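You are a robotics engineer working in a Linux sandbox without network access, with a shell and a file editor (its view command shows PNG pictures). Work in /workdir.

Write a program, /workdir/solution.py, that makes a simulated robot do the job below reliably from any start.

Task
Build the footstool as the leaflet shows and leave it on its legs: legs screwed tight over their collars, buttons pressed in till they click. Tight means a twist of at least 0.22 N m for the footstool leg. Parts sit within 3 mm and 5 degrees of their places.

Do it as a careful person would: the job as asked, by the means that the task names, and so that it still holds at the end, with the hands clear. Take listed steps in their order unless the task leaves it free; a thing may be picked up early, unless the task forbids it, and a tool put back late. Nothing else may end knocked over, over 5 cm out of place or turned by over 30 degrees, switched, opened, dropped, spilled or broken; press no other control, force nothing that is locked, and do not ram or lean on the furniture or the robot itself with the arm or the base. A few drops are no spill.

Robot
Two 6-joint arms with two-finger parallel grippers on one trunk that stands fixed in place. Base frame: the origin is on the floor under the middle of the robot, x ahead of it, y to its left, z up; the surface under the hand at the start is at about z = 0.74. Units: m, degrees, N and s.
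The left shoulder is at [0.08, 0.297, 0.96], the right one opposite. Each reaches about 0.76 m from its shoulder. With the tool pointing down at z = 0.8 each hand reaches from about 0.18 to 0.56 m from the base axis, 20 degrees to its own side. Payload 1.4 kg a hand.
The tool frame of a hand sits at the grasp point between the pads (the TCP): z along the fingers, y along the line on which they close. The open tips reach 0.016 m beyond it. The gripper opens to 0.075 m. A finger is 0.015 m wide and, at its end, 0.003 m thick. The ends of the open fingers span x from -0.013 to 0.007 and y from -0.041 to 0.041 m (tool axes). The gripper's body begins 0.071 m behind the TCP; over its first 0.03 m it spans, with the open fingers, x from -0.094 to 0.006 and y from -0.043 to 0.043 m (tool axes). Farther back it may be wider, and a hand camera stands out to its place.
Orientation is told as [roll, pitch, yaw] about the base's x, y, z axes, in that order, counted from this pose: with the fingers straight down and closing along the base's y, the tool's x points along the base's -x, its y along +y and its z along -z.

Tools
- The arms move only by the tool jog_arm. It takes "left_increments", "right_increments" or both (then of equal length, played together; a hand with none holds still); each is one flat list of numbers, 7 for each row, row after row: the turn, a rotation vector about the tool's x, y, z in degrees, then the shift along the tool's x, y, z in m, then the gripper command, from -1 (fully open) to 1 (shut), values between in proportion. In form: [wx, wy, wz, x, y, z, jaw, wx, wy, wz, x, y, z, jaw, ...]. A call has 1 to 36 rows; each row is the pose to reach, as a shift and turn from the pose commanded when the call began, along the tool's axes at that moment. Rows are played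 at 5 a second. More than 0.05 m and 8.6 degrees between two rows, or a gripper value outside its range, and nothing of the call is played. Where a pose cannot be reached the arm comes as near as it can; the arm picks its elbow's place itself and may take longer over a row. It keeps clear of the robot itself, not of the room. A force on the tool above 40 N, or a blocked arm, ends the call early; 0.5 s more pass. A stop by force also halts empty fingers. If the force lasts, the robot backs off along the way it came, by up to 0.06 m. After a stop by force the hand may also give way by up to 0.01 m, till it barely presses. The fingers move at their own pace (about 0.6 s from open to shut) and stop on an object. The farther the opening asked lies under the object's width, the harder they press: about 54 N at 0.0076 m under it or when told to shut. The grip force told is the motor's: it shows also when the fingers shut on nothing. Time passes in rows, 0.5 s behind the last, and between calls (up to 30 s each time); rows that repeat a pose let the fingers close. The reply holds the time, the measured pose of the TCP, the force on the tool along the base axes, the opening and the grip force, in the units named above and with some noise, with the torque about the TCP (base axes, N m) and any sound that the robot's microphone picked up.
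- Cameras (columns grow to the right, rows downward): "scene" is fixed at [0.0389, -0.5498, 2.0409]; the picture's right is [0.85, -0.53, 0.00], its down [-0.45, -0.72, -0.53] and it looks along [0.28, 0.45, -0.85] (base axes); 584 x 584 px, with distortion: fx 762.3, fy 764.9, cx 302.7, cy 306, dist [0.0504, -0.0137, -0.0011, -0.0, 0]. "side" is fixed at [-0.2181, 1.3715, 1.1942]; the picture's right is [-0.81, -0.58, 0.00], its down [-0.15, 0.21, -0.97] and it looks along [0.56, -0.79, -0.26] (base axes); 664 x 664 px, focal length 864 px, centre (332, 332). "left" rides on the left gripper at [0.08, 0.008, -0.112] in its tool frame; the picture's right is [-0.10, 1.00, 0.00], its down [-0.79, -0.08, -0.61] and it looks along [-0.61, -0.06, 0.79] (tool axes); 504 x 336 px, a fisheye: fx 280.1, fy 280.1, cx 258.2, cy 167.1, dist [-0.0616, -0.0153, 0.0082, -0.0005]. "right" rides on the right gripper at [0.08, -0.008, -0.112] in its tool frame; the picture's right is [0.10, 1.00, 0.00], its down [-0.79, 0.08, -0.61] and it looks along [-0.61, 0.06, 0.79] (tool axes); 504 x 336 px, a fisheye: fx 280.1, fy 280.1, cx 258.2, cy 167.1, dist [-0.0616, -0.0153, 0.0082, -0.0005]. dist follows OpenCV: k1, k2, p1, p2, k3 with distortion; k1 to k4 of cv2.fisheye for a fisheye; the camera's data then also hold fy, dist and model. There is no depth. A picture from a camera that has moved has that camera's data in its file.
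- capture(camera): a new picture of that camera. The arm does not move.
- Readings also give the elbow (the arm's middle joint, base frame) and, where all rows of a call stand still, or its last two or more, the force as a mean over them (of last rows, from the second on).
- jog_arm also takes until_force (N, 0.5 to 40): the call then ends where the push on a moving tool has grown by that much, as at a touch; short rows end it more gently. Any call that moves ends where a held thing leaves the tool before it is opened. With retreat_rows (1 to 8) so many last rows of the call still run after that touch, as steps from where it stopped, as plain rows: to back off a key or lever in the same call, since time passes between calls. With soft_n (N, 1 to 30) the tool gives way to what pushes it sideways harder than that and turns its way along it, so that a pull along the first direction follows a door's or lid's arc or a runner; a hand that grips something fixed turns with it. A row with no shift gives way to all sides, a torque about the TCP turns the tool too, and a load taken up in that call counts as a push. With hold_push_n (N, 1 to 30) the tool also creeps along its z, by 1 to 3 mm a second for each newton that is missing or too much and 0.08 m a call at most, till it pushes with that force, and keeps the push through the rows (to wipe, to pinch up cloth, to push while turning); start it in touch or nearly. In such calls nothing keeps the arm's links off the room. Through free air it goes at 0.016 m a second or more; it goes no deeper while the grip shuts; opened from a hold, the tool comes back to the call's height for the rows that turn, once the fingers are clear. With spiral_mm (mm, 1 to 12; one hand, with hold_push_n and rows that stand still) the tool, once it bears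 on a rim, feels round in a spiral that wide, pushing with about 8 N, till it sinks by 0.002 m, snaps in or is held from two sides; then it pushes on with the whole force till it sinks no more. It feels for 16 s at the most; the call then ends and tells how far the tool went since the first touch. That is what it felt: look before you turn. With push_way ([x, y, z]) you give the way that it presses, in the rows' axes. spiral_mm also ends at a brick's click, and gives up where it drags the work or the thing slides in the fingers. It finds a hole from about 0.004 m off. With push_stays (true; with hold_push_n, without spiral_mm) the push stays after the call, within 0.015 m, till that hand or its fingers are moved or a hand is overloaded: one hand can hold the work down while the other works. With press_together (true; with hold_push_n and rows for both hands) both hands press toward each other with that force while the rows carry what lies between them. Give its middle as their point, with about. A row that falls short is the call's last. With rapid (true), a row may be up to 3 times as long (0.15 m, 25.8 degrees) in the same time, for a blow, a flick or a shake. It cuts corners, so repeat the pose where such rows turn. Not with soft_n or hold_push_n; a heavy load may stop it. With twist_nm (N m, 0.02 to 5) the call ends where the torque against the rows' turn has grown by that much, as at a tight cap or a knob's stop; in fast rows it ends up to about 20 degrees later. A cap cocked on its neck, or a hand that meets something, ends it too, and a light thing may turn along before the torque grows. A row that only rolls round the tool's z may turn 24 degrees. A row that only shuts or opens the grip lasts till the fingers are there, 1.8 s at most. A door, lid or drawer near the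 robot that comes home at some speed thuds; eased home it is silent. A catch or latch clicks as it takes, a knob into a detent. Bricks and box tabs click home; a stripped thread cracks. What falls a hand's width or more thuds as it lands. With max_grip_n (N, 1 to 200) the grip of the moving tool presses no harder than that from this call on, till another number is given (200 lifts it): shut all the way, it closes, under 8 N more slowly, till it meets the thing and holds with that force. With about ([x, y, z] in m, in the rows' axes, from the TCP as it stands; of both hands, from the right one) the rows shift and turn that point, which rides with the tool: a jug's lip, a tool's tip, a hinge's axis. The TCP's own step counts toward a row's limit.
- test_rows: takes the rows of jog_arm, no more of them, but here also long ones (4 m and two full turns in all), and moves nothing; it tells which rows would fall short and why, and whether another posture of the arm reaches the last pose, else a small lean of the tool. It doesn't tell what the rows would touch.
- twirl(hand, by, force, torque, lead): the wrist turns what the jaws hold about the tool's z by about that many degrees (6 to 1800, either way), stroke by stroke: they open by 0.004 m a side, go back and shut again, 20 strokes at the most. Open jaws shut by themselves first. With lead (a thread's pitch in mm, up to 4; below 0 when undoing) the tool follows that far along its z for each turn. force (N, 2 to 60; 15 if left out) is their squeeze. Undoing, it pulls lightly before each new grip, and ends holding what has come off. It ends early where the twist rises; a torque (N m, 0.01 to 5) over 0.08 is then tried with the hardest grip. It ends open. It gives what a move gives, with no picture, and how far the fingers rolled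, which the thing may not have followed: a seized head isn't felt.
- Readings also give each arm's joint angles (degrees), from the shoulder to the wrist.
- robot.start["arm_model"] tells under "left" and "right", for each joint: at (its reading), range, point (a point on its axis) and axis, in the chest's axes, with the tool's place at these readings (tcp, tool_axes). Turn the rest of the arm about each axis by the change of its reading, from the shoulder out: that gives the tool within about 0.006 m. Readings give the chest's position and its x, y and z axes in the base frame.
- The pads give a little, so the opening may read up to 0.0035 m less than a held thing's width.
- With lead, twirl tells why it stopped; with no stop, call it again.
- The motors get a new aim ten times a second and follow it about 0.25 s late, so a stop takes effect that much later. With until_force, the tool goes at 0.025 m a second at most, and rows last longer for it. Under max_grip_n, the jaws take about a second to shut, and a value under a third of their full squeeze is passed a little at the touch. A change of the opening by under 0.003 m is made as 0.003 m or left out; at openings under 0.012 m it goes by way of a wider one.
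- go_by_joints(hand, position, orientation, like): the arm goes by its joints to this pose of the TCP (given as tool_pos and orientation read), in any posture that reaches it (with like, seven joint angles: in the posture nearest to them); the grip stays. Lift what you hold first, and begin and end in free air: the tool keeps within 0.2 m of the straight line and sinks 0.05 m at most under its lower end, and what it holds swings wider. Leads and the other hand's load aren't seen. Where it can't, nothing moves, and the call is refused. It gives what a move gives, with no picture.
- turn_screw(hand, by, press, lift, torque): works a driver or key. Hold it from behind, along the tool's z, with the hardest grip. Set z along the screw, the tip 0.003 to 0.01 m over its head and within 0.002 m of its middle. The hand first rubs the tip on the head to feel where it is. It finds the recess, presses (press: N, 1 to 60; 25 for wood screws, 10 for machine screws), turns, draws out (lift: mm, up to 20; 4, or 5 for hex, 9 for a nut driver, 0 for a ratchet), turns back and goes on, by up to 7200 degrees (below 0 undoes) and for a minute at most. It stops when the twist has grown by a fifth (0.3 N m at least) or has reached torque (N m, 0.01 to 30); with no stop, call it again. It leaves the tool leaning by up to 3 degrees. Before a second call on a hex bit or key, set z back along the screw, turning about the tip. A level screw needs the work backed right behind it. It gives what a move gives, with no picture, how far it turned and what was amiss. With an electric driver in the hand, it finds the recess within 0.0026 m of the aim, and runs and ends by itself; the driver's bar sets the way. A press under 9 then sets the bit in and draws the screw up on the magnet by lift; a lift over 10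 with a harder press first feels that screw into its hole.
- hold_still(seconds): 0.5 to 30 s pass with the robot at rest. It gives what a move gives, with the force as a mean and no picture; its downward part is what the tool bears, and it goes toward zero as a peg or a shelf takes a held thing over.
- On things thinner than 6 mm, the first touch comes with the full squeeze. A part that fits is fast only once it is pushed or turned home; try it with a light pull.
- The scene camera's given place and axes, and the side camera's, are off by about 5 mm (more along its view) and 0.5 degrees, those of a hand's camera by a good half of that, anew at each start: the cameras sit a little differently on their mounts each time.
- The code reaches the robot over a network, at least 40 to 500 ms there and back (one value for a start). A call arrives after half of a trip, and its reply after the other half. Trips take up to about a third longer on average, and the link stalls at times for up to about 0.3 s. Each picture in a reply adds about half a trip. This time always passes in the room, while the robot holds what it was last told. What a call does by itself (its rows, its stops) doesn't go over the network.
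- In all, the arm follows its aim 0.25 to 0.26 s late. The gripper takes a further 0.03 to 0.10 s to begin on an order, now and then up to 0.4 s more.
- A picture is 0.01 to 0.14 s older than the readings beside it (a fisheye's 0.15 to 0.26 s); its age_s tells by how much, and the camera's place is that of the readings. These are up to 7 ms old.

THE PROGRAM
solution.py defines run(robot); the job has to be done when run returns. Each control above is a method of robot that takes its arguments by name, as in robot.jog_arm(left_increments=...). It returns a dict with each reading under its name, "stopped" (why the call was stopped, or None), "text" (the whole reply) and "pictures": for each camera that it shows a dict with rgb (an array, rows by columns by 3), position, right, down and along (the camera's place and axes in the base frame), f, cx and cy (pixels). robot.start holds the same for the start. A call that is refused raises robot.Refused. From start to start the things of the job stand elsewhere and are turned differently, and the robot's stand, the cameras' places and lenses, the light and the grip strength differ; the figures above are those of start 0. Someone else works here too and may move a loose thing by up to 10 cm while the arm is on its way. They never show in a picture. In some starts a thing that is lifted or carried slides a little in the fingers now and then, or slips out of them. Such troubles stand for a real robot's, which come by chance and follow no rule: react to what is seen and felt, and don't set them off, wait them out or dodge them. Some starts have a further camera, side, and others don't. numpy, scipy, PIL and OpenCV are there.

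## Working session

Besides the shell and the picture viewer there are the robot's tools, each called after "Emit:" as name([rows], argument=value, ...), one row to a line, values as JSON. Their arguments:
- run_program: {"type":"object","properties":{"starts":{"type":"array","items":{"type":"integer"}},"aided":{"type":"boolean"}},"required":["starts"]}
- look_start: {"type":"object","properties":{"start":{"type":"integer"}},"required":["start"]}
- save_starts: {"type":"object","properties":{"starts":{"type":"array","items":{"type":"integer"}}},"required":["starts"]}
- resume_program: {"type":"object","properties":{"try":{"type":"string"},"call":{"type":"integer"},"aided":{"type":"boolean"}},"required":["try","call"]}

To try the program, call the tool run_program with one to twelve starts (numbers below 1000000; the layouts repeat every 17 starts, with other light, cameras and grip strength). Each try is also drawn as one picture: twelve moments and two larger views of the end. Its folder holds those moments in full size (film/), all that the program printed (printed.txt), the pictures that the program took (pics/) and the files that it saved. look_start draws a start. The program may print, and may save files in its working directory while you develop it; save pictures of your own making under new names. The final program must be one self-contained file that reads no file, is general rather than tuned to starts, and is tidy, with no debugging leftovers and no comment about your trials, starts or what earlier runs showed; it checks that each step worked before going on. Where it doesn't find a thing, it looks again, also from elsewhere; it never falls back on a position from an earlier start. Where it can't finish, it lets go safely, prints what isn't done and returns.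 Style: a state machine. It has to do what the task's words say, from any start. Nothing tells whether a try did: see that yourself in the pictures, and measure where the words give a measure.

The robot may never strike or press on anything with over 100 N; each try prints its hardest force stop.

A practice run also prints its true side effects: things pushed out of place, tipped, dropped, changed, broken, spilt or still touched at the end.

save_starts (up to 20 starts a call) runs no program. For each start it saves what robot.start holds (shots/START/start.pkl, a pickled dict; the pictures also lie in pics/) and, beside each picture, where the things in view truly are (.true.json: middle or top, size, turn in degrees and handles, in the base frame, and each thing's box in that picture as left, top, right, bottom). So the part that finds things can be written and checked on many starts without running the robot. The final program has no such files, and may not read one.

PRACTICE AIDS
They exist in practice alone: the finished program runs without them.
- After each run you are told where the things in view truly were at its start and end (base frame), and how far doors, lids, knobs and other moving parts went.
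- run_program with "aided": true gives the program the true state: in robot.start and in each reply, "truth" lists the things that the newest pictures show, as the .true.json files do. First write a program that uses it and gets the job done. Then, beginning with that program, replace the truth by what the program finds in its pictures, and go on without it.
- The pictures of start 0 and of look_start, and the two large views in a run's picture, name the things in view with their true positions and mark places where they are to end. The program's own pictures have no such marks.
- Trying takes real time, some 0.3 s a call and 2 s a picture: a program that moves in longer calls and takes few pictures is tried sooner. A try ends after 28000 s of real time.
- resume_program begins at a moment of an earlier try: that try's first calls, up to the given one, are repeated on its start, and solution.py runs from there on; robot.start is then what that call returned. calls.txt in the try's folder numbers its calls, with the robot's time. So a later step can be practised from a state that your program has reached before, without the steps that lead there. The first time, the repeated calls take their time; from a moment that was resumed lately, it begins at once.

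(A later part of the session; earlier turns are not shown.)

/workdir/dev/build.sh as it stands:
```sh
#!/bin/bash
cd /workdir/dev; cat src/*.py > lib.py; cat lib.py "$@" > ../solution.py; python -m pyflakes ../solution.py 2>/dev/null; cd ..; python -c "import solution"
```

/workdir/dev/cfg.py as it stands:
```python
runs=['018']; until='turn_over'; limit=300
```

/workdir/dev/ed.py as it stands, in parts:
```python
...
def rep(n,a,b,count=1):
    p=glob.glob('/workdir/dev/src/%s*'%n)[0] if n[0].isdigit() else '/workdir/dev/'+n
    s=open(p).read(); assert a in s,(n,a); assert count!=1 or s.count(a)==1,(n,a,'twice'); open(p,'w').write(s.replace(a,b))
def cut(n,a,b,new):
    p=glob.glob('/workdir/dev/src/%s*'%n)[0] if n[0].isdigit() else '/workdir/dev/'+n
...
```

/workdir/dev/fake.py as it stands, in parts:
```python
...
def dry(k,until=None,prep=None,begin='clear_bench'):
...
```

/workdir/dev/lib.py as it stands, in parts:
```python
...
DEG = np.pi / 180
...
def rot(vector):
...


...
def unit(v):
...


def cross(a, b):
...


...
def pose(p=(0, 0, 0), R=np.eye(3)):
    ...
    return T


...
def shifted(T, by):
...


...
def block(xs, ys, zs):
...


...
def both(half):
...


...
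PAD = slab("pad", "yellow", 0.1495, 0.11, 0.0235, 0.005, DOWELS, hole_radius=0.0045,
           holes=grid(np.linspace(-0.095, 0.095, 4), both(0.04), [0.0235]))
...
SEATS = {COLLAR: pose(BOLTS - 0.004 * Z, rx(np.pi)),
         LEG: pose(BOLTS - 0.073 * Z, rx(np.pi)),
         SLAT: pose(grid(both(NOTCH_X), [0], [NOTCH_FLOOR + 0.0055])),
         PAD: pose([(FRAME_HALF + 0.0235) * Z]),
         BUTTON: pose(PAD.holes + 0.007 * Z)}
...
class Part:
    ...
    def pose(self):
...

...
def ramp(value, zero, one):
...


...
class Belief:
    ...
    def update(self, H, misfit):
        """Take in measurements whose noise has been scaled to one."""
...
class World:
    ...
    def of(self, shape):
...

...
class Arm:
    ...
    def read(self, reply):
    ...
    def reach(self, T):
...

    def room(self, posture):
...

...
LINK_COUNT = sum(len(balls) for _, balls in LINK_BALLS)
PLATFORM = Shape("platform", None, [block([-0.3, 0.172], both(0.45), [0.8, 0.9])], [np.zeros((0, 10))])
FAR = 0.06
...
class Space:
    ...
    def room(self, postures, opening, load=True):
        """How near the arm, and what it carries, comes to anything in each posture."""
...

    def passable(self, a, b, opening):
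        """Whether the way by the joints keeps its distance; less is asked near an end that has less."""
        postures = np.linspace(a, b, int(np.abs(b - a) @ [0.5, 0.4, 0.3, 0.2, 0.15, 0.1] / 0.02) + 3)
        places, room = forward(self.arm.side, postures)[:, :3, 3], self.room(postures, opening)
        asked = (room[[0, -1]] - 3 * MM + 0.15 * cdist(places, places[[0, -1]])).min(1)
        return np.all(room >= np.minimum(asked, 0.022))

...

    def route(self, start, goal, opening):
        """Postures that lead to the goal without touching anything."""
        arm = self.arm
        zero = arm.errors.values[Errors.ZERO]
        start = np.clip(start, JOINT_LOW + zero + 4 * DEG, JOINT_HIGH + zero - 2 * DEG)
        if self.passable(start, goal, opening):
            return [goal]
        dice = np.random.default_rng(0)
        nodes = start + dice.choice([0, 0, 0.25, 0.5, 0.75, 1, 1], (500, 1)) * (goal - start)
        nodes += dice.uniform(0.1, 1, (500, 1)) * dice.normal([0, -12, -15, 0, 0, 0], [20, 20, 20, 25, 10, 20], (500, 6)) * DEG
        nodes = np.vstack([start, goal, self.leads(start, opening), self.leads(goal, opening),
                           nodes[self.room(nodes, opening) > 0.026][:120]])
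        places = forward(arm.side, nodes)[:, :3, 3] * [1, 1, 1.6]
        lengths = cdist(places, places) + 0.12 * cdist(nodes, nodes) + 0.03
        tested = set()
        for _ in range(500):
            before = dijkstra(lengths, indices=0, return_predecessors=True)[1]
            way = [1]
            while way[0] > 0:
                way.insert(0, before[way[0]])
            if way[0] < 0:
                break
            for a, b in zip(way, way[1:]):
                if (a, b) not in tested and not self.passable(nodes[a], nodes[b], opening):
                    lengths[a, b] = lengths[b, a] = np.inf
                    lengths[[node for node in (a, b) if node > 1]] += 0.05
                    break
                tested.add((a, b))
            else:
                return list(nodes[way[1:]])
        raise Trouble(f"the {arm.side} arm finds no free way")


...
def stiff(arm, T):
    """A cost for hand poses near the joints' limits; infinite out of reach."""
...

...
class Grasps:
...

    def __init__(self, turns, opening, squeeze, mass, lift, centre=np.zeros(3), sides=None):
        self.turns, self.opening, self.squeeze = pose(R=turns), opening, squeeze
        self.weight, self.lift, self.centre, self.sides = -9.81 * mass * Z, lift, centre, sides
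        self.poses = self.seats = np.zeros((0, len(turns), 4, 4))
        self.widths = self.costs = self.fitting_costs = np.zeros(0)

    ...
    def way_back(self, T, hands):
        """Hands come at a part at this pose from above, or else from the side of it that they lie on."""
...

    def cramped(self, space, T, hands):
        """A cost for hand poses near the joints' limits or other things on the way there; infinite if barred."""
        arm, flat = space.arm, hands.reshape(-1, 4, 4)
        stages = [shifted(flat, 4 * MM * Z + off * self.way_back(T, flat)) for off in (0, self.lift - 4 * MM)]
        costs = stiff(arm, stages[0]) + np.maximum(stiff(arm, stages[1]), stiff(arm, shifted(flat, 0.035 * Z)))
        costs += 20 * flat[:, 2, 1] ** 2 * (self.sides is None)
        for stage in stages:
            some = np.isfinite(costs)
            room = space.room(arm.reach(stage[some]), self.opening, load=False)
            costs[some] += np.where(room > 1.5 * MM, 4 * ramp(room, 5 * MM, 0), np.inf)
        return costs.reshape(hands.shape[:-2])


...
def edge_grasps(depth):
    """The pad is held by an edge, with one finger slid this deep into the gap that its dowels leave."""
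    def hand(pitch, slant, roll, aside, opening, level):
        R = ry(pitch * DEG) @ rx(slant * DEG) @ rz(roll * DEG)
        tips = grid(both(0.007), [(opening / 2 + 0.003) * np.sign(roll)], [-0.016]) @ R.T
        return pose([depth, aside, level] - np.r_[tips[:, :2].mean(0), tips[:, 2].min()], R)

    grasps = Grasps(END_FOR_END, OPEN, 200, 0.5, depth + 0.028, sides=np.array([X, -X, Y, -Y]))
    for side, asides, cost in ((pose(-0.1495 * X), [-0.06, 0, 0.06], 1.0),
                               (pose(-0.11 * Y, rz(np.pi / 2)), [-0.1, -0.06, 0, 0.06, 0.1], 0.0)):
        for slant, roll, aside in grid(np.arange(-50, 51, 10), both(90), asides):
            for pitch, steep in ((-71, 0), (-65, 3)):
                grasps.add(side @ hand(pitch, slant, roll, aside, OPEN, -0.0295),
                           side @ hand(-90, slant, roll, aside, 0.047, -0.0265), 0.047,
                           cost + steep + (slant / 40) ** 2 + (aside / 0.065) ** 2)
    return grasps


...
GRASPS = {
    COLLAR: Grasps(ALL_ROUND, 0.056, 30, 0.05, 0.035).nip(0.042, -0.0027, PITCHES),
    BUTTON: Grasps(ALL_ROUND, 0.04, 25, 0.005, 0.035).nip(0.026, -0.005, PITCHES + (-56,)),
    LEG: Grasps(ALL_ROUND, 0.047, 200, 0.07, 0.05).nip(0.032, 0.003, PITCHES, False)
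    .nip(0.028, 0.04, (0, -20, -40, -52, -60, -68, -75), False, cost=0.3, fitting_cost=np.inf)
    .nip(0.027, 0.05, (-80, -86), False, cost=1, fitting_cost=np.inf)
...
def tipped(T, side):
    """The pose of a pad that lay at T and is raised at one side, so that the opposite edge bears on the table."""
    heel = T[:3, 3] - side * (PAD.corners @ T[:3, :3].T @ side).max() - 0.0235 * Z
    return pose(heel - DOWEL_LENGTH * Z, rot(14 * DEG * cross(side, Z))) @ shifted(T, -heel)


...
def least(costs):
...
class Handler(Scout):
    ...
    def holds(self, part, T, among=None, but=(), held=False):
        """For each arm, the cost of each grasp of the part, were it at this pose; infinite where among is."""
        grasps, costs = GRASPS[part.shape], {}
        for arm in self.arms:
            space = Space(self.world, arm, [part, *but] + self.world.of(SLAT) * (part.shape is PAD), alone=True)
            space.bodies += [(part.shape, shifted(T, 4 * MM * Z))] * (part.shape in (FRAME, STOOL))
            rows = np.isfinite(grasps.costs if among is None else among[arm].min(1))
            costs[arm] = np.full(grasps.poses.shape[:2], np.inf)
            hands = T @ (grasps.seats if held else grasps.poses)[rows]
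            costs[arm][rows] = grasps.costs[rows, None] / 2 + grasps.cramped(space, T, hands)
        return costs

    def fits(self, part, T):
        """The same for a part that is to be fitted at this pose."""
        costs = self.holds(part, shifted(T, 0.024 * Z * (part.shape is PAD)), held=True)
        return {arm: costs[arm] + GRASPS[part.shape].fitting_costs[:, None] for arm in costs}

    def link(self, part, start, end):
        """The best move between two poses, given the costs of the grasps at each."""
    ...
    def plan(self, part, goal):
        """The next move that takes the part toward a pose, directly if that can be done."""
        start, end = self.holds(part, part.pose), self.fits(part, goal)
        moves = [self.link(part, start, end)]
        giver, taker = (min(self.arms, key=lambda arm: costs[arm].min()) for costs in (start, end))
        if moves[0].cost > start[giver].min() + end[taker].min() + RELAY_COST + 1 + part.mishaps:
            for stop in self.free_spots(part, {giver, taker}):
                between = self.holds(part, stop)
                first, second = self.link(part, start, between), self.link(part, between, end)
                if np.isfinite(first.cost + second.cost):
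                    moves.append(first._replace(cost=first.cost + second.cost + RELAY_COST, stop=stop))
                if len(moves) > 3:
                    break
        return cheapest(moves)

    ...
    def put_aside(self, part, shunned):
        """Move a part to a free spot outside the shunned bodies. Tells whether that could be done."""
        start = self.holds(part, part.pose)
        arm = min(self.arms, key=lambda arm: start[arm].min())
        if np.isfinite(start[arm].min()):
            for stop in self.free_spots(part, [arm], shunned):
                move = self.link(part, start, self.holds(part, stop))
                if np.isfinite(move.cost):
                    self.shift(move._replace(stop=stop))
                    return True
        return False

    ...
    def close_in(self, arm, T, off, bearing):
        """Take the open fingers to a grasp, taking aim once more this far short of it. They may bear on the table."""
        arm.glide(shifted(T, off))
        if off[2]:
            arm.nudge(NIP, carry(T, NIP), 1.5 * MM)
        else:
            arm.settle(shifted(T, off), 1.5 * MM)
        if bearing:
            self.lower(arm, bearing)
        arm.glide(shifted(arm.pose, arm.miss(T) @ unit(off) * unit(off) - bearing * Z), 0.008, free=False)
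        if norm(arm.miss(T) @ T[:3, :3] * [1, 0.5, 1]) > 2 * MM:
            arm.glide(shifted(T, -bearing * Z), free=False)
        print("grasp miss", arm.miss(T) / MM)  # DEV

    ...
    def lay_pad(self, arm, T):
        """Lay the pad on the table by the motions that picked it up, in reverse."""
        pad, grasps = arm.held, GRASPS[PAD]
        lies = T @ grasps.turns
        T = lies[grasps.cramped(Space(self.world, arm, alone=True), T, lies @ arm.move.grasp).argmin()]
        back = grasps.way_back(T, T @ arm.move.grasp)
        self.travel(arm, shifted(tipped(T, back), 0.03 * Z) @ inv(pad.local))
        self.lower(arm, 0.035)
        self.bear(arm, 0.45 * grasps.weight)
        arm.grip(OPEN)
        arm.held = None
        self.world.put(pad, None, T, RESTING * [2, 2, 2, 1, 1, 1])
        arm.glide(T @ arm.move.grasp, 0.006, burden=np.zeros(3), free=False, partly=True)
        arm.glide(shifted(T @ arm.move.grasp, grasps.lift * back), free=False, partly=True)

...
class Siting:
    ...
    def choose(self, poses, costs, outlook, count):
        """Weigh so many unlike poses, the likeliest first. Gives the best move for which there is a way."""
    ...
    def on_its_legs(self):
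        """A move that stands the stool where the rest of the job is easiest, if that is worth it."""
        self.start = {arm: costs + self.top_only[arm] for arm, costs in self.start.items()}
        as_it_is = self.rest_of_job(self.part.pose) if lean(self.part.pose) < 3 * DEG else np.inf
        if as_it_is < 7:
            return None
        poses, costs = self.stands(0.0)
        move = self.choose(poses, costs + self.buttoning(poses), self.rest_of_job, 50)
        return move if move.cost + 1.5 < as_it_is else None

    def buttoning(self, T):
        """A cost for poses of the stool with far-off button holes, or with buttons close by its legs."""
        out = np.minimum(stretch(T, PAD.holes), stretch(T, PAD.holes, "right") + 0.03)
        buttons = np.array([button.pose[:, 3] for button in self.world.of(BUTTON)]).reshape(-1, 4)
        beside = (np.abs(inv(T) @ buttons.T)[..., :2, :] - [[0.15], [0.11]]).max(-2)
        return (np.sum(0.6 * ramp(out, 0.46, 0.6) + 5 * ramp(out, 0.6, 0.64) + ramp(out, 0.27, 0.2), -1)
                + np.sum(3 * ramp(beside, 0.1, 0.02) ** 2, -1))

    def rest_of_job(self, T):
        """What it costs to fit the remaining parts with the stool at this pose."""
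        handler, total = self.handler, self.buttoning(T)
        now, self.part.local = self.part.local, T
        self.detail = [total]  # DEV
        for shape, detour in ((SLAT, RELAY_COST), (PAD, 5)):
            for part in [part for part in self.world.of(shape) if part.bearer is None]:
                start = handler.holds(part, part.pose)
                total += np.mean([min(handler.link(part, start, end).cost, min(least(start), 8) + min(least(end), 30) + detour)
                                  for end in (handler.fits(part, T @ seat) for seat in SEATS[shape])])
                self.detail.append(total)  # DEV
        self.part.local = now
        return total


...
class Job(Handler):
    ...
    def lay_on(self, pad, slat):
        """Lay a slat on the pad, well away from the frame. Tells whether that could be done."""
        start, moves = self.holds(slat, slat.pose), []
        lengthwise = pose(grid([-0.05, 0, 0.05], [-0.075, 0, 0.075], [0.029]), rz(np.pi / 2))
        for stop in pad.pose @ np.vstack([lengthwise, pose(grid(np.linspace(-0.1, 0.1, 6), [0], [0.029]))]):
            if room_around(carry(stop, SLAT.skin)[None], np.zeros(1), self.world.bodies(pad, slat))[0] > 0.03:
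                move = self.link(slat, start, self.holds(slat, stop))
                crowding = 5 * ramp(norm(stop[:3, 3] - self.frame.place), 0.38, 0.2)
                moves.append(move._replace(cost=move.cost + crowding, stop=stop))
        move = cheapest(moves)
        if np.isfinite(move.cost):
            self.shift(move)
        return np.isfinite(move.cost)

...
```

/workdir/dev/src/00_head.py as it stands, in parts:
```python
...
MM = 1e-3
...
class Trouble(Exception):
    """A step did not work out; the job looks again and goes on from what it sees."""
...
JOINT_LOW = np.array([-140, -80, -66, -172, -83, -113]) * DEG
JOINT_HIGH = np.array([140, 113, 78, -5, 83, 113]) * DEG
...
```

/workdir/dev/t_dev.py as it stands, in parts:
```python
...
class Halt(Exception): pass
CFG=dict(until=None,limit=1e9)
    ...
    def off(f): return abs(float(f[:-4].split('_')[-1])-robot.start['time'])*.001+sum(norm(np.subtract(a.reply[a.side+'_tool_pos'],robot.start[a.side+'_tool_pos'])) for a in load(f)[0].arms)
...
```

```bash
cd /workdir/dev; cat src/40_arm.py; cat src/30_world.py; cat ed.py sum1.sh sum2.sh
```

```text
# ---------------------------------------------------------------- moving an arm

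STIFFNESS = np.array([80.0, 80.0, 80.0, 10.0, 10.0, 10.0])
FRICTION = np.array([0.25, 1.1, 1.0, 0.62, 0.58, 0.64]) * DEG
SAG = np.array([0, 0, -0.2, 0.05, 0, 0.1]) * DEG
NIP = np.array([0, 0, -0.009])


class Arm:
    """One arm. Postures are true joint angles; the aims sent allow for errors, friction and load."""

    def __init__(self, robot, side):
        self.robot, self.side = robot, side
        self.heard = []
        self.read(robot.start)
        self.aim, self.jaw = self.q.copy(), OPEN
        self.in_step = False
        self.slack, self.way = np.zeros(6), np.zeros(6)
        self.sag, self.friction = SAG.copy(), FRICTION.copy()
        self.burden, self.burden_at = np.zeros(3), NIP
        self.held = self.move = self.origin = None
        self.greys = []
        picture = robot.start["pictures"].get(side) or robot.capture(camera=side)["pictures"][side]
        u, _, vt = np.linalg.svd(np.array([picture["right"], picture["down"], picture["along"]]).T)
        self.errors = Errors(side, inv(forward(side, self.q)) @ pose(picture["position"], u @ vt))

    def read(self, reply):
        side, sign = self.side, SIDE[self.side]
        j = reply[side + "_joint angles"]
        q = np.array([-sign * j[0], j[1], j[3] - 90, j[4] - 90, sign * (j[5] - 90), sign * j[6]]) * DEG
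        told = pose(reply[side + "_tool_pos"],
                    Rotation.from_euler("xyz", reply[side + "_orientation"], degrees=True).as_matrix())
        weights = np.repeat([5.0, 0.75], 3)
        A = jacobian(side, q) * weights[:, None]
        self.q = q + np.linalg.solve(A.T @ A + np.eye(6), A.T @ (gap(forward(side, q), told) * weights))
        self.opening = reply[side + "_grip_width"]
        self.force = np.array(reply[side + "_contact_force"])
        self.torque = np.array(reply[side + "_ft_torque"])
        self.reply = reply
        if reply.get("heard"):
            self.heard.append(str(reply["heard"]))
            print("HEARD", reply["heard"])  # DEV

    def load_torques(self, q=None):
        """What the outer force that the hand is meant to bear puts on the joints."""
        q = self.q if q is None else q
        if not self.burden.any():
            return np.zeros(6)
        q = q + self.errors.values[Errors.ZERO]
        return self.burden @ jacobian(self.side, q, carry(forward(self.side, q), self.burden_at))[:3]

    @property
    def posture(self):
        return self.errors.joints(self.q, self.slack, self.load_torques())

    @property
    def pose(self):
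        return self.hand_at(self.posture)

    def hand_at(self, posture):
        return self.errors.stand() @ forward(self.side, posture)

    def reach(self, T):
        return inverse(self.side, inv(self.errors.stand()) @ T)

    def room(self, posture):
        return joint_room(posture - self.errors.values[Errors.ZERO])

    def clicked(self):
        return any(word in sound for sound in self.heard for word in ("snap", "click"))

    def pace(self):
        """A heavy load is moved slowly."""
        return 1 - 0.6 * ramp(norm(self.burden), 1, 6)

    def look(self):
        return View(self.robot.capture(camera=self.side)["pictures"][self.side], self)

    def send(self, aims, jaws, **options):
        """Play joint aims as rows, split where they are too far apart."""
        self.regain_step()
        rows, last, length = [], self.aim, 3 if options.get("rapid") else 1
        for aim, jaw in zip(np.clip(aims, JOINT_LOW, JOINT_HIGH), jaws):
            step = gap(forward(self.side, last), forward(self.side, aim))
            count = int(max(norm(step[:3]) / 0.047, norm(step[3:]) / (8 * DEG)) / length) + 1
            rows += [(q, jaw) for q in np.linspace(last, aim, count + 1)[1:]]
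            last = aim
        while rows:
            back, numbers = inv(forward(self.side, self.aim)), []
            while rows and len(numbers) < 36 * 7:
                self.aim, self.jaw = rows.pop(0)
                step = back @ forward(self.side, self.aim)
                numbers += [*(rotvec(step[:3, :3]) * TOOL_AXES / DEG), *(step[:3, 3] * TOOL_AXES),
                            np.clip(1 - 2 * self.jaw / OPEN, -1, 1)]
            self.read(self.robot.jog_arm(**{self.side + "_increments": [float(v) for v in numbers]}, **options))
            if self.reply["stopped"] or "out of reach" in self.reply["text"]:
                print("STOP", [l for l in self.reply["text"].split("\n") if not l.startswith(("left_", "right_", "chest"))], self.q / DEG, self.aim / DEG, self.force)  # DEV
                self.lose_step()
                if "torque grew" in str(self.reply["stopped"]):
                    return
                raise Trouble(f"the {self.side} arm was stopped: {self.reply['stopped'] or 'out of reach'}")

    def lose_step(self):
        self.aim, self.in_step = self.q + self.sag, False

    def regain_step(self):
        """After a call that ended at an aim of the robot's own choosing, set a known one."""
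        if not self.in_step:
            aim = np.clip(self.q + self.sag, JOINT_LOW + DEG, JOINT_HIGH - DEG)
            T = forward(self.side, aim)
            self.read(self.robot.go_by_joints(
                hand=self.side, position=T[:3, 3].tolist(), like=self.reply[self.side + "_joint angles"],
                orientation=Rotation.from_matrix(T[:3, :3]).as_euler("xyz", degrees=True).tolist()))
            self.aim, self.in_step = aim, True

    def follow(self, postures, rest=2, jaw=None, burden=None, free=True, **options):
        """Go through postures, a row each. In free air, learn how far each joint trails its aim."""
        jaws = np.broadcast_to(self.jaw if jaw is None else jaw, len(postures))
        burdens = np.linspace(self.burden, self.burden if burden is None else burden, len(postures) + 1)
        start = last = self.q
        aims, way = [], np.zeros(6)
        idle = self.aim + self.load_torques() / STIFFNESS - self.q - self.sag
        idle = np.clip(idle, -0.8 * self.friction, 0.8 * self.friction)
        for posture, self.burden in zip(postures, burdens[1:]):
            load = self.load_torques(posture - self.errors.values[Errors.ZERO])
            q = self.errors.readings(posture, self.slack, load)
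            moving = np.abs(q - last) > 0.03 * DEG
            way, last = np.where(moving, np.sign(q - last), way), np.where(moving, q, last)
            aims.append(q + self.sag + np.where(way, way * self.friction, idle) - load / STIFFNESS)
        self.send(aims + aims[-1:] * rest, [*jaws] + [jaws[-1]] * rest, **options)
        went = self.q - start
        far = np.abs(last - start) > 0.5 * DEG
        self.slack = np.where(far, way, np.clip(self.slack + went / (0.1 * DEG), -1, 1))
        if free and rest:
            short = np.clip(last - self.q, -DEG, DEG) * np.abs(way)
            turned = (way * self.way < 0) & ~far
            share = np.where(turned, 0.4, 0.1)
            self.friction = np.clip(self.friction + share * short * way, 0.4 * FRICTION, 1.6 * FRICTION)
            self.sag = np.clip(self.sag + (0.95 - share) * short, -3 * DEG, 3 * DEG)
        self.way = np.where(way != 0, way, self.way)

    def glide(self, T, step=0.012, partly=False, **options):
        """Go straight to a pose; if it need be reached only partly, as near as the joints allow."""
        start, zero = self.pose, self.errors.values[Errors.ZERO]
        way = gap(start, T)
        count = int(max(norm(way[:3]), 0.2 * norm(way[3:])) / step) + 1
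        postures = self.reach(np.array([moved(start, way * (i + 1) / count) for i in range(count)]))
        if not np.isfinite(postures).all() or self.room(postures[-1]) < (-10 if partly else -1) * DEG:
            raise Trouble(f"the {self.side} arm cannot reach {np.round(T[:3, 3], 3)}")
        self.follow(np.clip(postures, JOINT_LOW + zero, JOINT_HIGH + zero), **options)

    def miss(self, T, point=NIP):
        return carry(T, point) - carry(self.pose, point)

    def settle(self, T, within=2.5 * MM, point=NIP):
        for _ in range(3):
            if norm(self.miss(T, point)) > within:
                self.glide(T)

    def wrist_turn(self, point, way):
        """The turn of the wrist's joints that shifts a point of the hand this way, seen from above."""
        posture = self.posture
        J = jacobian(self.side, posture, carry(forward(self.side, posture), point))[:2] * [0, 0, 0, 1, 1, 0]
        return way[..., :2] @ np.linalg.solve(J @ J.T + 0.03 ** 2 * np.eye(2), J)

    def nudge(self, point, goal, within=0.5 * MM):
        """Bring a point of the hand over a goal by the wrist alone, whose joints move most finely."""
        for _ in range(5):
            way = goal - carry(self.pose, point)
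            print("  nudge", way / MM)  # DEV
            if norm(way[:2]) < within:
                break
            self.follow([self.posture + self.wrist_turn(point, 0.85 * way)])

    def grip(self, opening, **options):
        """Move the fingers alone."""
        self.jaw = opening
        row = [0.0] * 6 + [float(np.clip(1 - 2 * opening / OPEN, -1, 1))]
        self.read(self.robot.jog_arm(**{self.side + "_increments": row}, **options))
        if self.reply["stopped"]:
            self.lose_step()

    def swing(self, *postures, pace=1.0, **options):
        """Go by the joints through these postures, starting and ending gently."""
        corners = [self.posture, *postures]
        path = np.vstack([np.linspace(a, b, 12) for a, b in zip(corners, corners[1:])])
        T = forward(self.side, path)
        turns = norm(rotvec(T[1:, :3, :3] @ T[:-1, :3, :3].transpose(0, 2, 1)))
        rows = np.max([norm(np.diff(T[:, :3, 3], axis=0)) / 0.04, turns / (6.8 * DEG),
                       np.abs(np.diff(path, axis=0)).max(1) / (12 * DEG)], 0)
        rows = np.r_[0, np.cumsum(rows / pace + 1e-9)]
        count = int(rows[-1]) + 2
        steps = np.minimum(1, np.minimum(np.arange(count) + 1.2, np.arange(count)[::-1] + 0.8) / 2)
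        at = np.cumsum(steps) / steps.sum() * rows[-1]
        self.follow(np.array([np.interp(at, rows, joint) for joint in path.T]).T, **options)


# ---------------------------------------------------------------- what is known of the table

# The kinds of things, in the order in which a picture is searched for them, and how many there are at first.
KIT = {FRAME: 1, STOOL: 0, FOOTSTOOL: 0, RACK: 1, SLAT: 2, PAD: 1, LEG: 4, BUTTON: 8, COLLAR: 4}
RESTING = np.r_[4 * MM, 4 * MM, 0.25 * MM, 0.12 * DEG, 0.12 * DEG, 3 * DEG]
SEATED = np.r_[[0.6 * MM] * 3, [0.6 * DEG] * 3]
END_FOR_END = rz(np.array([0, np.pi]))


class World:
    """The parts, where they are believed to be, and how sure that is."""

    def __init__(self, arms):
        self.arms, self.parts, self.belief = arms, [], Belief()
        self.table, self.kit, self.stranded = None, dict(KIT), []
        self.fixtures = [(PLATFORM, np.eye(4))]

    def enter(self, errors):
        """Start an arm's estimate: amid its room, the fingertips lie near where they are read."""
        self.belief.forget(errors, errors.spread)
        middle = np.array([0.42, 0.26 * SIDE[errors.side], 0.88])
        posture = inverse(errors.side, pose(middle)), np.zeros(6)
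        H = self.belief.effects([(errors, errors.hand_effects(middle, *posture)[:3])])
        self.belief.update(H / (2 * MM), (middle - errors.hand(*posture)[:3, 3]) / (2 * MM))

    def add(self, shape, T, spread=RESTING):
        """Enter a part. If it is one that was lost from sight, what it bore comes back with it."""
        part = Part(shape, T)
        self.parts.append(part)
        self.belief.forget(part, spread)
        for rider in [rider for rider in self.stranded if rider.bearer.shape is shape]:
            part.local = T @ pose(R=END_FOR_END[int(T[:3, 0] @ rider.bearer.pose[:3, 0] < 0)])
            rider.bearer = part
            self.stranded.remove(rider)
            self.parts.append(rider)
            self.belief.forget(rider, SEATED)
        return part

    def remove(self, gone):
        self.parts = [part for part in self.parts if part not in gone]
        self.belief.drop(gone)

    def lose(self, part):
        self.stranded += self.family(part)
        self.remove([part] + self.family(part))

    def unite(self, part, shape):
        """From now on a part and all that it is joined to count as one, of this shape."""
        pieces = [part.bearer or part] + self.family(part.bearer or part)
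        for piece in pieces:
            self.kit[piece.shape] -= 1
        self.put(part, None, part.pose, SEATED)
        self.remove(set(pieces) - {part})
        part.shape = shape
        self.kit[shape] += 1

    def doubt(self, part, spread):
        """The part may have shifted and turned by this much along the base's axes."""
        axes = np.kron(np.eye(2), part.base()[:3, :3])
        self.belief.blur(part, axes.T @ np.diag(spread ** 2) @ axes)

    def of(self, shape):
        return [part for part in self.parts if part.shape is shape]

    def missing(self, shape):
        return self.kit[shape] - sum(part.shape is shape for part in self.parts + self.stranded)

    def bodies(self, *but):
        return [(part.shape, part.pose) for part in self.parts if part not in but]

    def family(self, item):
        """The parts that a hand or a part bears, and those that they bear."""
        borne = [part for part in self.parts if part.bearer is item]
        return borne + [more for part in borne for more in self.family(part)]

    def put(self, part, bearer, T, spread):
        """From now on the part is at this pose, give or take, and goes along with its bearer."""
        part.bearer = bearer
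        part.local = inv(part.base()) @ T
        self.belief.forget(part, np.zeros(6))
        self.doubt(part, spread)

    def effects(self, item, point):
        """How the values of the belief move a part or a hand, as a twist about a point."""
        if item is None:
            return []
        if isinstance(item, Arm):
            return [(item.errors, item.errors.hand_effects(point, item.q, item.slack, item.load_torques()))]
        own = lever(point - item.place) @ np.kron(np.eye(2), item.base()[:3, :3])
        return [(item, own)] + self.effects(item.bearer, point)

    def seen_from(self, view, part):
        own = (view.arm.errors, -lever(part.place - view.pose[:3, 3]) @ view.effects)
        return self.belief.effects([own] + self.effects(part, part.place))

    def observe(self, view):
        """Correct the belief by a picture, and note in the view which parts it shows and which it should."""
        self.belief.enter_posture(view)
        view.traces = {}  # DEV
        for part in sorted(self.parts, key=lambda part: (part.bearer in self.arms, list(KIT).index(part.shape))):
            self.match(view, part)

    def find_again(self, view, part, guesses, spread):
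        """Look for a part at each of these poses, give or take. Tells whether it is at one of them."""
        others, best = self.bodies(part, *self.family(part)) + self.fixtures, None
        for T in guesses:
            trace = Trace(view, part.shape, T, others)
            if trace.share > 0.3 and trace.fit(np.diag(spread ** 2)) and trace.match > (best.match if best else 0.7):
                best = trace
        if best:
            self.put(part, part.bearer, moved(best.start, best.twist), spread)
        return bool(best) and self.match(view, part)

    def match(self, view, part):
        """Correct the belief by one part's outline, if the picture shows it about where it is expected."""
        view.locate()
        distance = norm(part.place - view.pose[:3, 3]) - part.shape.radius
        if distance > 0.55:
            return False
        large = part.shape.radius > 0.1
        trace = Trace(view, part.shape, part.pose, self.bodies(part) + self.fixtures)
        if trace.contour.sum() < 8 or trace.share < 0.3 and not large:
            return False
        H = self.seen_from(view, part)
        spread = H @ self.belief.P @ H.T
        view.traces[part] = trace  # DEV
        trace.ok = False  # DEV
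        if trace.fit(2 * spread):
            S = trace.rows @ spread @ trace.rows.T + np.eye(6)
            trace.surprise = trace.misfit @ np.linalg.solve(S, trace.misfit)
            if trace.surprise < 60:
                self.belief.update(trace.rows @ H, trace.misfit)
                view.locate()
                part.misses = 0
                view.seen.add(part)
                view.missed.discard(part)
                trace.ok = True  # DEV
                return True
        view.missed.add(part)
        part.misses += bool(trace.share > (0.3 if large else 0.7) and distance < 0.36 and trace.bare > 0.4)
        return False
import glob
def rep(n,a,b,count=1):
    p=glob.glob('/workdir/dev/src/%s*'%n)[0] if n[0].isdigit() else '/workdir/dev/'+n
    s=open(p).read(); assert a in s,(n,a); assert count!=1 or s.count(a)==1,(n,a,'twice'); open(p,'w').write(s.replace(a,b))
def cut(n,a,b,new):
    p=glob.glob('/workdir/dev/src/%s*'%n)[0] if n[0].isdigit() else '/workdir/dev/'+n
    s=open(p).read(); i=s.index(a); j=s.index(b,i+1) if b else len(s); open(p,'w').write(s[:i]+new+s[j:])
for k in ${@:-$(seq 0 16)}; do echo "--- $k b$(grep -c 'shift button' /tmp/dry$k.txt) s$(grep -c 'shift slat' /tmp/dry$k.txt) relay $(grep '^fetch' /tmp/dry$k.txt | grep -vc False) pitches $(grep '^screw' /tmp/dry$k.txt | awk '{printf "%s%d:%d ",substr($2,1,1),$3,$4-$5}') $(grep '== turn' /tmp/dry$k.txt)"; grep -v '^fetch\|^screw\|^==\|shift button\|shift slat' /tmp/dry$k.txt | cut -c1-120 | head -4; done
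for k in ${@:-$(seq 0 16)}; do echo "--- $k buttons: $(grep '^fetch button' /tmp/dry$k.txt | awk '{printf "%s%.0f%s ",substr($7,1,1),$9,($12=="False"?"":"*")}') $(tail -1 /tmp/dry$k.txt)";  grep -v '^==\|^screw\|^fetch button\|^fetch collar\|^fetch leg\|shift button\|shift slat\|shift frame' /tmp/dry$k.txt | sed 's/ at .[^]]*]//;s/shift stool//;s/fetch //;s/ False//;s/cost //'| cut -c1-90 | uniq | head -9 | tr '\n' ';'; echo; done
```

```bash
cd /workdir/dev; cat > /tmp/e.py <<'E'
from ed import *
rep('50','block([-0.3, 0.172], both(0.45), [0.8, 0.9])','block([-0.3, 0.169], both(0.45), [0.808, 0.866])')
rep('60','rot(14 * DEG * cross(side, Z))','rot(19 * DEG * cross(side, Z))')
rep('60','centre=np.zeros(3), sides=None):','centre=np.zeros(3), sides=None, hoist=0.035):')
rep('60','self.weight, self.lift, self.centre, self.sides = -9.81 * mass * Z, lift, centre, sides','self.weight, self.lift, self.hoist, self.centre, self.sides = -9.81 * mass * Z, lift, hoist, centre, sides')
rep('60','stiff(arm, shifted(flat, 0.035 * Z)))','stiff(arm, shifted(flat, (0.035 if held else self.hoist) * Z)))')
rep('60','def cramped(self, space, T, hands):','def cramped(self, space, T, hands, held=True):')
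rep('60','sides=np.array([X, -X, Y, -Y]))','sides=np.array([X, -X, Y, -Y]), hoist=0.11)')
rep('60','grasps.cramped(space, T, hands)\n        return costs','grasps.cramped(space, T, hands, held)\n        return costs')
rep('60','T, lies @ arm.move.grasp).argmin()','T, lies @ arm.move.grasp, False).argmin()')
rep('60','''    def fits(self, part, T):''','''    def drops(self, part, T):
        """The same for a part that is to be put down at this pose."""
        return self.holds(part, T, held=part.shape is not PAD)

    def fits(self, part, T):''')
rep('60','''                between = self.holds(part, stop)
                first, second = self.link(part, start, between), self.link(part, between, end)
''','''                first, second = self.link(part, start, self.drops(part, stop)), self.link(part, self.holds(part, stop), end)
''')
rep('60','move = self.link(part, start, self.holds(part, stop))','move = self.link(part, start, self.drops(part, stop))')
rep('90','self.link(slat, start, self.holds(slat, stop))','self.link(slat, start, self.drops(slat, stop))')
rep('70','''        move = self.choose(poses, costs + self.buttoning(poses), self.rest_of_job, 50)''','''        move = self.choose(poses, costs + self.buttoning(poses) + self.padding(poses), self.rest_of_job, 40)''')
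rep('70','''    def buttoning(self, T):''','''    def padding(self, poses):
        """For each pose of the stool, what it costs by the joints' limits alone to bring the pad there directly."""
        costs, grasps = np.full(len(poses), 10.0), GRASPS[PAD]
        for pad in self.world.of(PAD):
            for arm, start in self.handler.holds(pad, pad.pose).items():
                start = start.min(1) - least({arm: np.r_[start.min(), 6]}) / 2
                for row in np.flatnonzero(start < 10)[np.argsort(start[start < 10])][:12]:
                    for seat in shifted(SEATS[PAD][0], 0.03 * Z) @ grasps.seats[row]:
                        costs = np.minimum(costs, start[row] + 2 * stiff(arm, poses @ seat))
        return costs

    def buttoning(self, T):''')
rep('70','(PAD, 5))','(PAD, 12))')
E
python /tmp/e.py 2>&1 || PYTHONPATH=. python /tmp/e.py; ./build.sh t_dev.py; time BEGIN=turn_over UNTIL=buttons python fake.py 1 3 4 5; bash sum2.sh 1 3 4 5
```

```text
Traceback (most recent call last):
  File "/tmp/e.py", line 1, in <module>
    from ed import *
ModuleNotFoundError: No module named 'ed'
--- 1 buttons:  == end cpu 15 t 204
 right 1.5 pitch 136 [0.42 0.19 0.84] -142; left 9.7 pitch 26 [0.42 0.21 0.89] 15;rest 6.652572403551359 [0.11 0.45 0.54 5.55];slat left 0.6 pitch 28;slat left 0.4 pitch 20;pad left 5.5 pitch 76;pad: the left arm cannot reach [0.31 0.68 0.86];
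--- 3 buttons:  == end cpu 75 t 586
 right 0.8 pitch 149 [0.44 0.07 0.84] -173; left 8.9 pitch 26 [0.49 0.11 0.89] 75;rest 7.316249994516657 [0.88 0.57 3.34 2.54];slat right 5.9 pitch 44 [0.28 0.1  0.75];slat left 0.6 pitch 20;slat left 0.5 pitch 20;pad right 2.5 pitch 71;pad: the right arm finds no free way;pad right 3.3 pitch 71;
--- 4 buttons:  == end cpu 17 t 205
 right 0.9 pitch 149 [0.42 0.11 0.84] -173; left 7.6 pitch 32 [0.42 0.09 0.89] 0;rest 5.192682884262529 [0.34 0.43 0.5  3.92];slat left 0.6 pitch 28;slat left 0.4 pitch 20;pad left 3.9 pitch 74;pad: the left arm cannot reach [0.38 0.62 0.87];
--- 5 buttons:  == end cpu 42 t 166
 right 1.2 pitch 142 [0.42 0.11 0.84] -173; left 4.5 pitch 26 [0.44 0.09 0.89] 105;rest 3.332924100764898 [0.69 0.49 0.49 1.67];slat left 0.6 pitch 28;slat left 0.4 pitch 20;pad right 1.7 pitch 71;pad: the right arm finds no free way;pad right 2.4 pitch 71;pad: the right arm finds no free way;
real	1m16.276s
user	2m27.128s
sys	0m1.633s
```

```bash
cd /workdir/dev; cat > /tmp/d.py <<'E'
import sys
ks=[int(a) for a in sys.argv[1:]]
__name__='x'; exec(open('/workdir/dev/fake.py').read())
import builtins
P=builtins.print
_ti=Trouble.__init__
def ti(s,*a):
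    _ti(s,*a); st=traceback.extract_stack()[-7:-1]; P(a,[(f.name,f.lineno) for f in st])
    f=sys._getframe(1); L=f.f_locals
    if 'postures' in L: P(L['self'].posture/DEG); P(L['postures'][[0,len(L['postures'])//2,-1]]/DEG)
    if 'nodes' in L:
        sp=L['self']; P('start',L['start']/DEG,'goal',L['goal']/DEG,'room',sp.room(np.array([L['start'],L['goal']]),L['opening'])/MM,'n',len(L['nodes']), 'other',[a.posture/DEG for a in CFG['j'].arms if a is not sp.arm],[a.pose[:3,3] for a in CFG['j'].arms])
    raise Halt
Trouble.__init__=ti
for k in ks:
    dry(k,'buttons',lambda j:CFG.update(j=j),'pad')
P(JOINT_LOW/DEG,JOINT_HIGH/DEG)
E
python /tmp/d.py 1 4 3 5; sed -n '/^def inverse/,/^def joint_room/p' src/00_head.py
```

```text
('the left arm cannot reach [0.31 0.68 0.86]',) [('fetch', 2044), ('pick', 28), ('pick', 2090), ('close_in', 2134), ('lower', 2205), ('glide', 1494)]
[  74.04   54.65   42.09 -192.26  -41.54   66.26]
[[  74.05   55.27   41.85 -192.63  -41.55   66.26]
 [  74.06   55.88   41.6  -192.99  -41.56   66.26]
 [  74.06   55.88   41.6  -192.99  -41.56   66.26]]
('the left arm cannot reach [0.38 0.62 0.87]',) [('fetch', 2044), ('pick', 28), ('pick', 2090), ('close_in', 2134), ('lower', 2205), ('glide', 1494)]
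[  68.45   51.61   32.89 -183.26  -66.24   54.46]
[[  68.46   52.16   32.71 -183.64  -66.25   54.47]
 [  68.47   52.7    32.54 -184.01  -66.26   54.47]
 [  68.47   52.7    32.54 -184.01  -66.26   54.47]]
('the right arm finds no free way',) [('fetch', 2044), ('pick', 28), ('pick', 2086), ('travel', 1775), ('go', 1767), ('route', 1682)]
start [-70. -10.  22. -20.   0.   0.] goal [  60.14   63.62    5.26 -139.64   -0.85  -91.13] room [60.   13.94] n 139 other [array([ 70., -10.,  22., -20.,   0.,   0.])] [array([ 0.13, -0.5 ,  0.99]), array([0.13, 0.5 , 0.98])]
('the right arm finds no free way',) [('fetch', 2044), ('pick', 28), ('pick', 2086), ('travel', 1775), ('go', 1767), ('route', 1682)]
start [-70. -10.  22. -20.   0.   0.] goal [  67.29   70.21  -12.2  -127.54   20.53   96.63] room [60.    3.93] n 138 other [array([ 70., -10.,  22., -20.,   0.,   0.])] [array([ 0.12, -0.5 ,  0.99]), array([0.13, 0.5 , 0.98])]
[-140.  -80.  -66. -172.  -83. -113.] [140. 113.  78.  -5.  83. 113.]
def inverse(side, T):
    """Elbow-up joint angles for one hand pose or many; NaN where it is too far."""
    R = T[..., :3, :3]
    w = T[..., :3, 3] - R @ LINKS[5] - ROOT[side]
    swing = np.arctan2(w[..., 1], w[..., 0])
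    M = rz(-swing) @ R
    pitch = np.arctan2(M[..., 0, 2], M[..., 2, 2])
    out = np.hypot(w[..., 0], w[..., 1]) - LINKS[0, 0] - LINKS[3, 2] * np.sin(pitch)
    up = w[..., 2] - LINKS[3, 2] * np.cos(pitch)
    upper, fore = norm(LINKS[1]), norm(LINKS[2])
    k = (out ** 2 + up ** 2 - upper ** 2 - fore ** 2) / (2 * upper * fore)
    bend = np.arccos(np.where(np.abs(k) <= 1, k, np.nan))
    shoulder = np.arctan2(out, up) - np.arctan2(fore * np.sin(bend), upper + fore * k)
    elbow = bend - np.arctan2(LINKS[2, 0], LINKS[2, 2])
    return np.stack([swing, shoulder, elbow, pitch - shoulder - elbow,
                     np.arcsin(np.clip(-M[..., 1, 2], -1, 1)),
                     np.arctan2(M[..., 1, 0], M[..., 1, 1])], -1)


def joint_room(q):
```

```bash
cd /workdir/dev; export PYTHONPATH=/workdir/dev; python - <<'E'
from ed import *
rep('60','        if off[2]:\n','        if unit(off)[2] > 0.7:\n')
E
./build.sh t_dev.py
sed -i 's/^    raise Halt/        o=L["opening"]; g=L["goal"]; arm=sp.arm\n        for ld in sp.leads(g,o):\n            P(ld\/DEG, sp.room(np.linspace(g,ld,6),o)\/MM, sp.passable(ld,g,o), sp.passable(L["start"],ld,o))\n        P("pad",CFG["j"].world.of(PAD)[0].place,arm.hand_at(g)[:3,3])\n    raise Halt/' /tmp/d.py;  python /tmp/d.py 3 5 | cut -c1-170
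```

```text
Traceback (most recent call last):
  File "<string>", line 1, in <module>
    import solution
  File "/workdir/solution.py", line 13, in <module>
    import cv2
ModuleNotFoundError: No module named 'cv2'
Traceback (most recent call last):
  File "/tmp/d.py", line 3, in <module>
    __name__='x'; exec(open('/workdir/dev/fake.py').read())
                  ~~~~^^^^^^^^^^^^^^^^^^^^^^^^^^^^^^^^^^^^^
  File "<string>", line 2, in <module>
  File "<string>", line 4, in <module>
  File "<string>", line 13, in <module>
ModuleNotFoundError: No module named 'cv2'
```

```bash
cd /workdir/dev; ./build.sh t_dev.py; python /tmp/d.py 3 5 | cut -c1-170
```

```text
('the right arm finds no free way',) [('fetch', 2044), ('pick', 28), ('pick', 2086), ('travel', 1775), ('go', 1767), ('route', 1682)]
start [-70. -10.  22. -20.   0.   0.] goal [  60.14   63.62    5.26 -139.64   -0.85  -91.13] room [60.   13.94] n 139 other [array([ 70., -10.,  22., -20.,   0.,   0.])] 
[  60.01   50.24    8.56 -129.55   -0.72  -91.09] [13.94  6.38  6.2   7.54 11.53 11.88] False False
[  59.93   43.12    7.81 -121.67   -0.65  -91.06] [13.94  5.82  7.83 10.52 13.67 14.71] False False
[  60.16   35.03   31.04 -136.82   -0.86  -91.13] [13.94  9.88  4.24 13.77 27.63 35.41] False False
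[  59.08   35.49   35.56 -141.81    0.15  -90.78] [13.94  9.05  3.13  7.27 21.05 29.83] False False
[  60.14   39.62    5.26 -139.64   -0.85  -91.13] [13.94  6.24 10.08 12.77 51.87 60.  ] False True
[  60.14   23.62    5.26 -139.64   -0.85  -91.13] [13.94  9.25 23.73 60.   60.   60.  ] False True
pad [0.38 0.45 0.77] [0.34 0.26 0.8 ]
('the right arm finds no free way',) [('fetch', 2044), ('pick', 28), ('pick', 2086), ('travel', 1775), ('go', 1767), ('route', 1682)]
start [-70. -10.  22. -20.   0.   0.] goal [  67.29   70.21  -12.2  -127.54   20.53   96.63] room [60.    3.93] n 138 other [array([ 70., -10.,  22., -20.,   0.,   0.])] 
[  67.08   51.9    -9.88 -111.53   20.72   96.71] [  3.93 -10.04 -17.34 -14.13  11.85  34.51] False False
[  63.57   42.57   14.95 -126.52   24.     98.05] [  3.93  -9.46 -30.88 -17.64   0.76   9.49] False False
[  67.29   58.21  -12.2  -127.54   20.53   96.63] [  3.93  -8.31 -13.43 -10.84   7.12  32.25] False False
[  67.29   46.21  -12.2  -127.54   20.53   96.63] [  3.93 -13.43   7.12  54.7   60.    60.  ] False True
[  67.29   30.21  -12.2  -127.54   20.53   96.63] [ 3.93 -6.11 60.   60.   60.   60.  ] False True
pad [0.36 0.47 0.77] [0.29 0.33 0.8 ]
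[-140.  -80.  -66. -172.  -83. -113.] [140. 113.  78.  -5.  83. 113.]
```

```bash
cd /workdir/dev; python - <<'E'
from ed import *
cut('60','        stages = [shifted(flat, 4 * MM * Z','        return costs.reshape','''        away = (self.lift - 4 * MM) * self.way_back(T, flat)
        stages = [shifted(flat, 4 * MM * Z), shifted(flat, 4 * MM * Z + away)]
        if self.sides is not None:
            stages += [shifted(flat, up * Z) for up in np.arange(0.035, 0.036 if held else self.hoist + MM, 0.035)]
        costs = stiff(arm, stages[0]) + np.max([stiff(arm, stage) for stage in stages[1:]], 0)
        costs += 20 * flat[:, 2, 1] ** 2 * (self.sides is None)
        for stage in stages + [shifted(stage, away) for stage in stages[3:]]:
            some = np.isfinite(costs)
            room = space.room(arm.reach(stage[some]), self.opening, load=False)
            costs[some] += np.where(room > 1.5 * MM, 4 * ramp(room, 5 * MM, 0), np.inf)
''')
rep('60','hoist=0.11)','hoist=0.105)')
rep('50','''    def passable(self, a, b, opening):''','''    def passable(self, a, b, opening, caution):''')
rep('50','np.all(room >= np.minimum(asked, 0.022))','np.all(room >= np.minimum(asked, caution * np.minimum(asked, 0.022)))')
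rep('50','''    def route(self, start, goal, opening):
        """Postures that lead to the goal without touching anything."""''','''    def route(self, start, goal, opening, caution=1.0):
        """Postures that lead to the goal without touching anything, with narrower margins if need be."""''')
rep('50','self.passable(start, goal, opening)','self.passable(start, goal, opening, caution)')
rep('50','self.passable(nodes[a], nodes[b], opening)','self.passable(nodes[a], nodes[b], opening, caution)')
rep('50','for _ in range(500):','for _ in range(300):')
rep('50','''        raise Trouble(f"the {arm.side} arm finds no free way")''','''        if caution == 1 and not len(self.load):
            return self.route(start, goal, opening, 0.4)
        raise Trouble(f"the {arm.side} arm finds no free way")''')
E
./build.sh t_dev.py; time BEGIN=turn_over UNTIL=buttons python fake.py 0 1 3 4 5 6 7 8 9 10 12 14 15 16; bash sum2.sh 0 1 3 4 5 6 7 8 9 10 12 14 15 16
```

```text
--- 0 buttons:  == end cpu 2 t 5
turn_over: there is no room to turn the stool over;
--- 1 buttons:  == end cpu 3 t 5
turn_over: there is no room to turn the stool over;
--- 3 buttons:  == end cpu 3 t 5
turn_over: there is no room to turn the stool over;
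--- 4 buttons:  == end cpu 3 t 5
turn_over: there is no room to turn the stool over;
--- 5 buttons:  == end cpu 3 t 5
turn_over: there is no room to turn the stool over;
--- 6 buttons:  == end cpu 3 t 5
turn_over: there is no room to turn the stool over;
--- 7 buttons:  == end cpu 3 t 0
turn_over: there is no room to turn the stool over;
--- 8 buttons:  == end cpu 3 t 5
turn_over: there is no room to turn the stool over;
--- 9 buttons:  == end cpu 3 t 5
turn_over: there is no room to turn the stool over;
--- 10 buttons:  == end cpu 3 t 5
turn_over: there is no room to turn the stool over;
--- 12 buttons:  == end cpu 3 t 5
turn_over: there is no room to turn the stool over;
--- 14 buttons:  == end cpu 3 t 5
turn_over: there is no room to turn the stool over;
--- 15 buttons:  == end cpu 3 t 5
turn_over: there is no room to turn the stool over;
--- 16 buttons:  == end cpu 3 t 5
turn_over: there is no room to turn the stool over;
real	0m23.145s
user	0m43.977s
sys	0m0.063s
```

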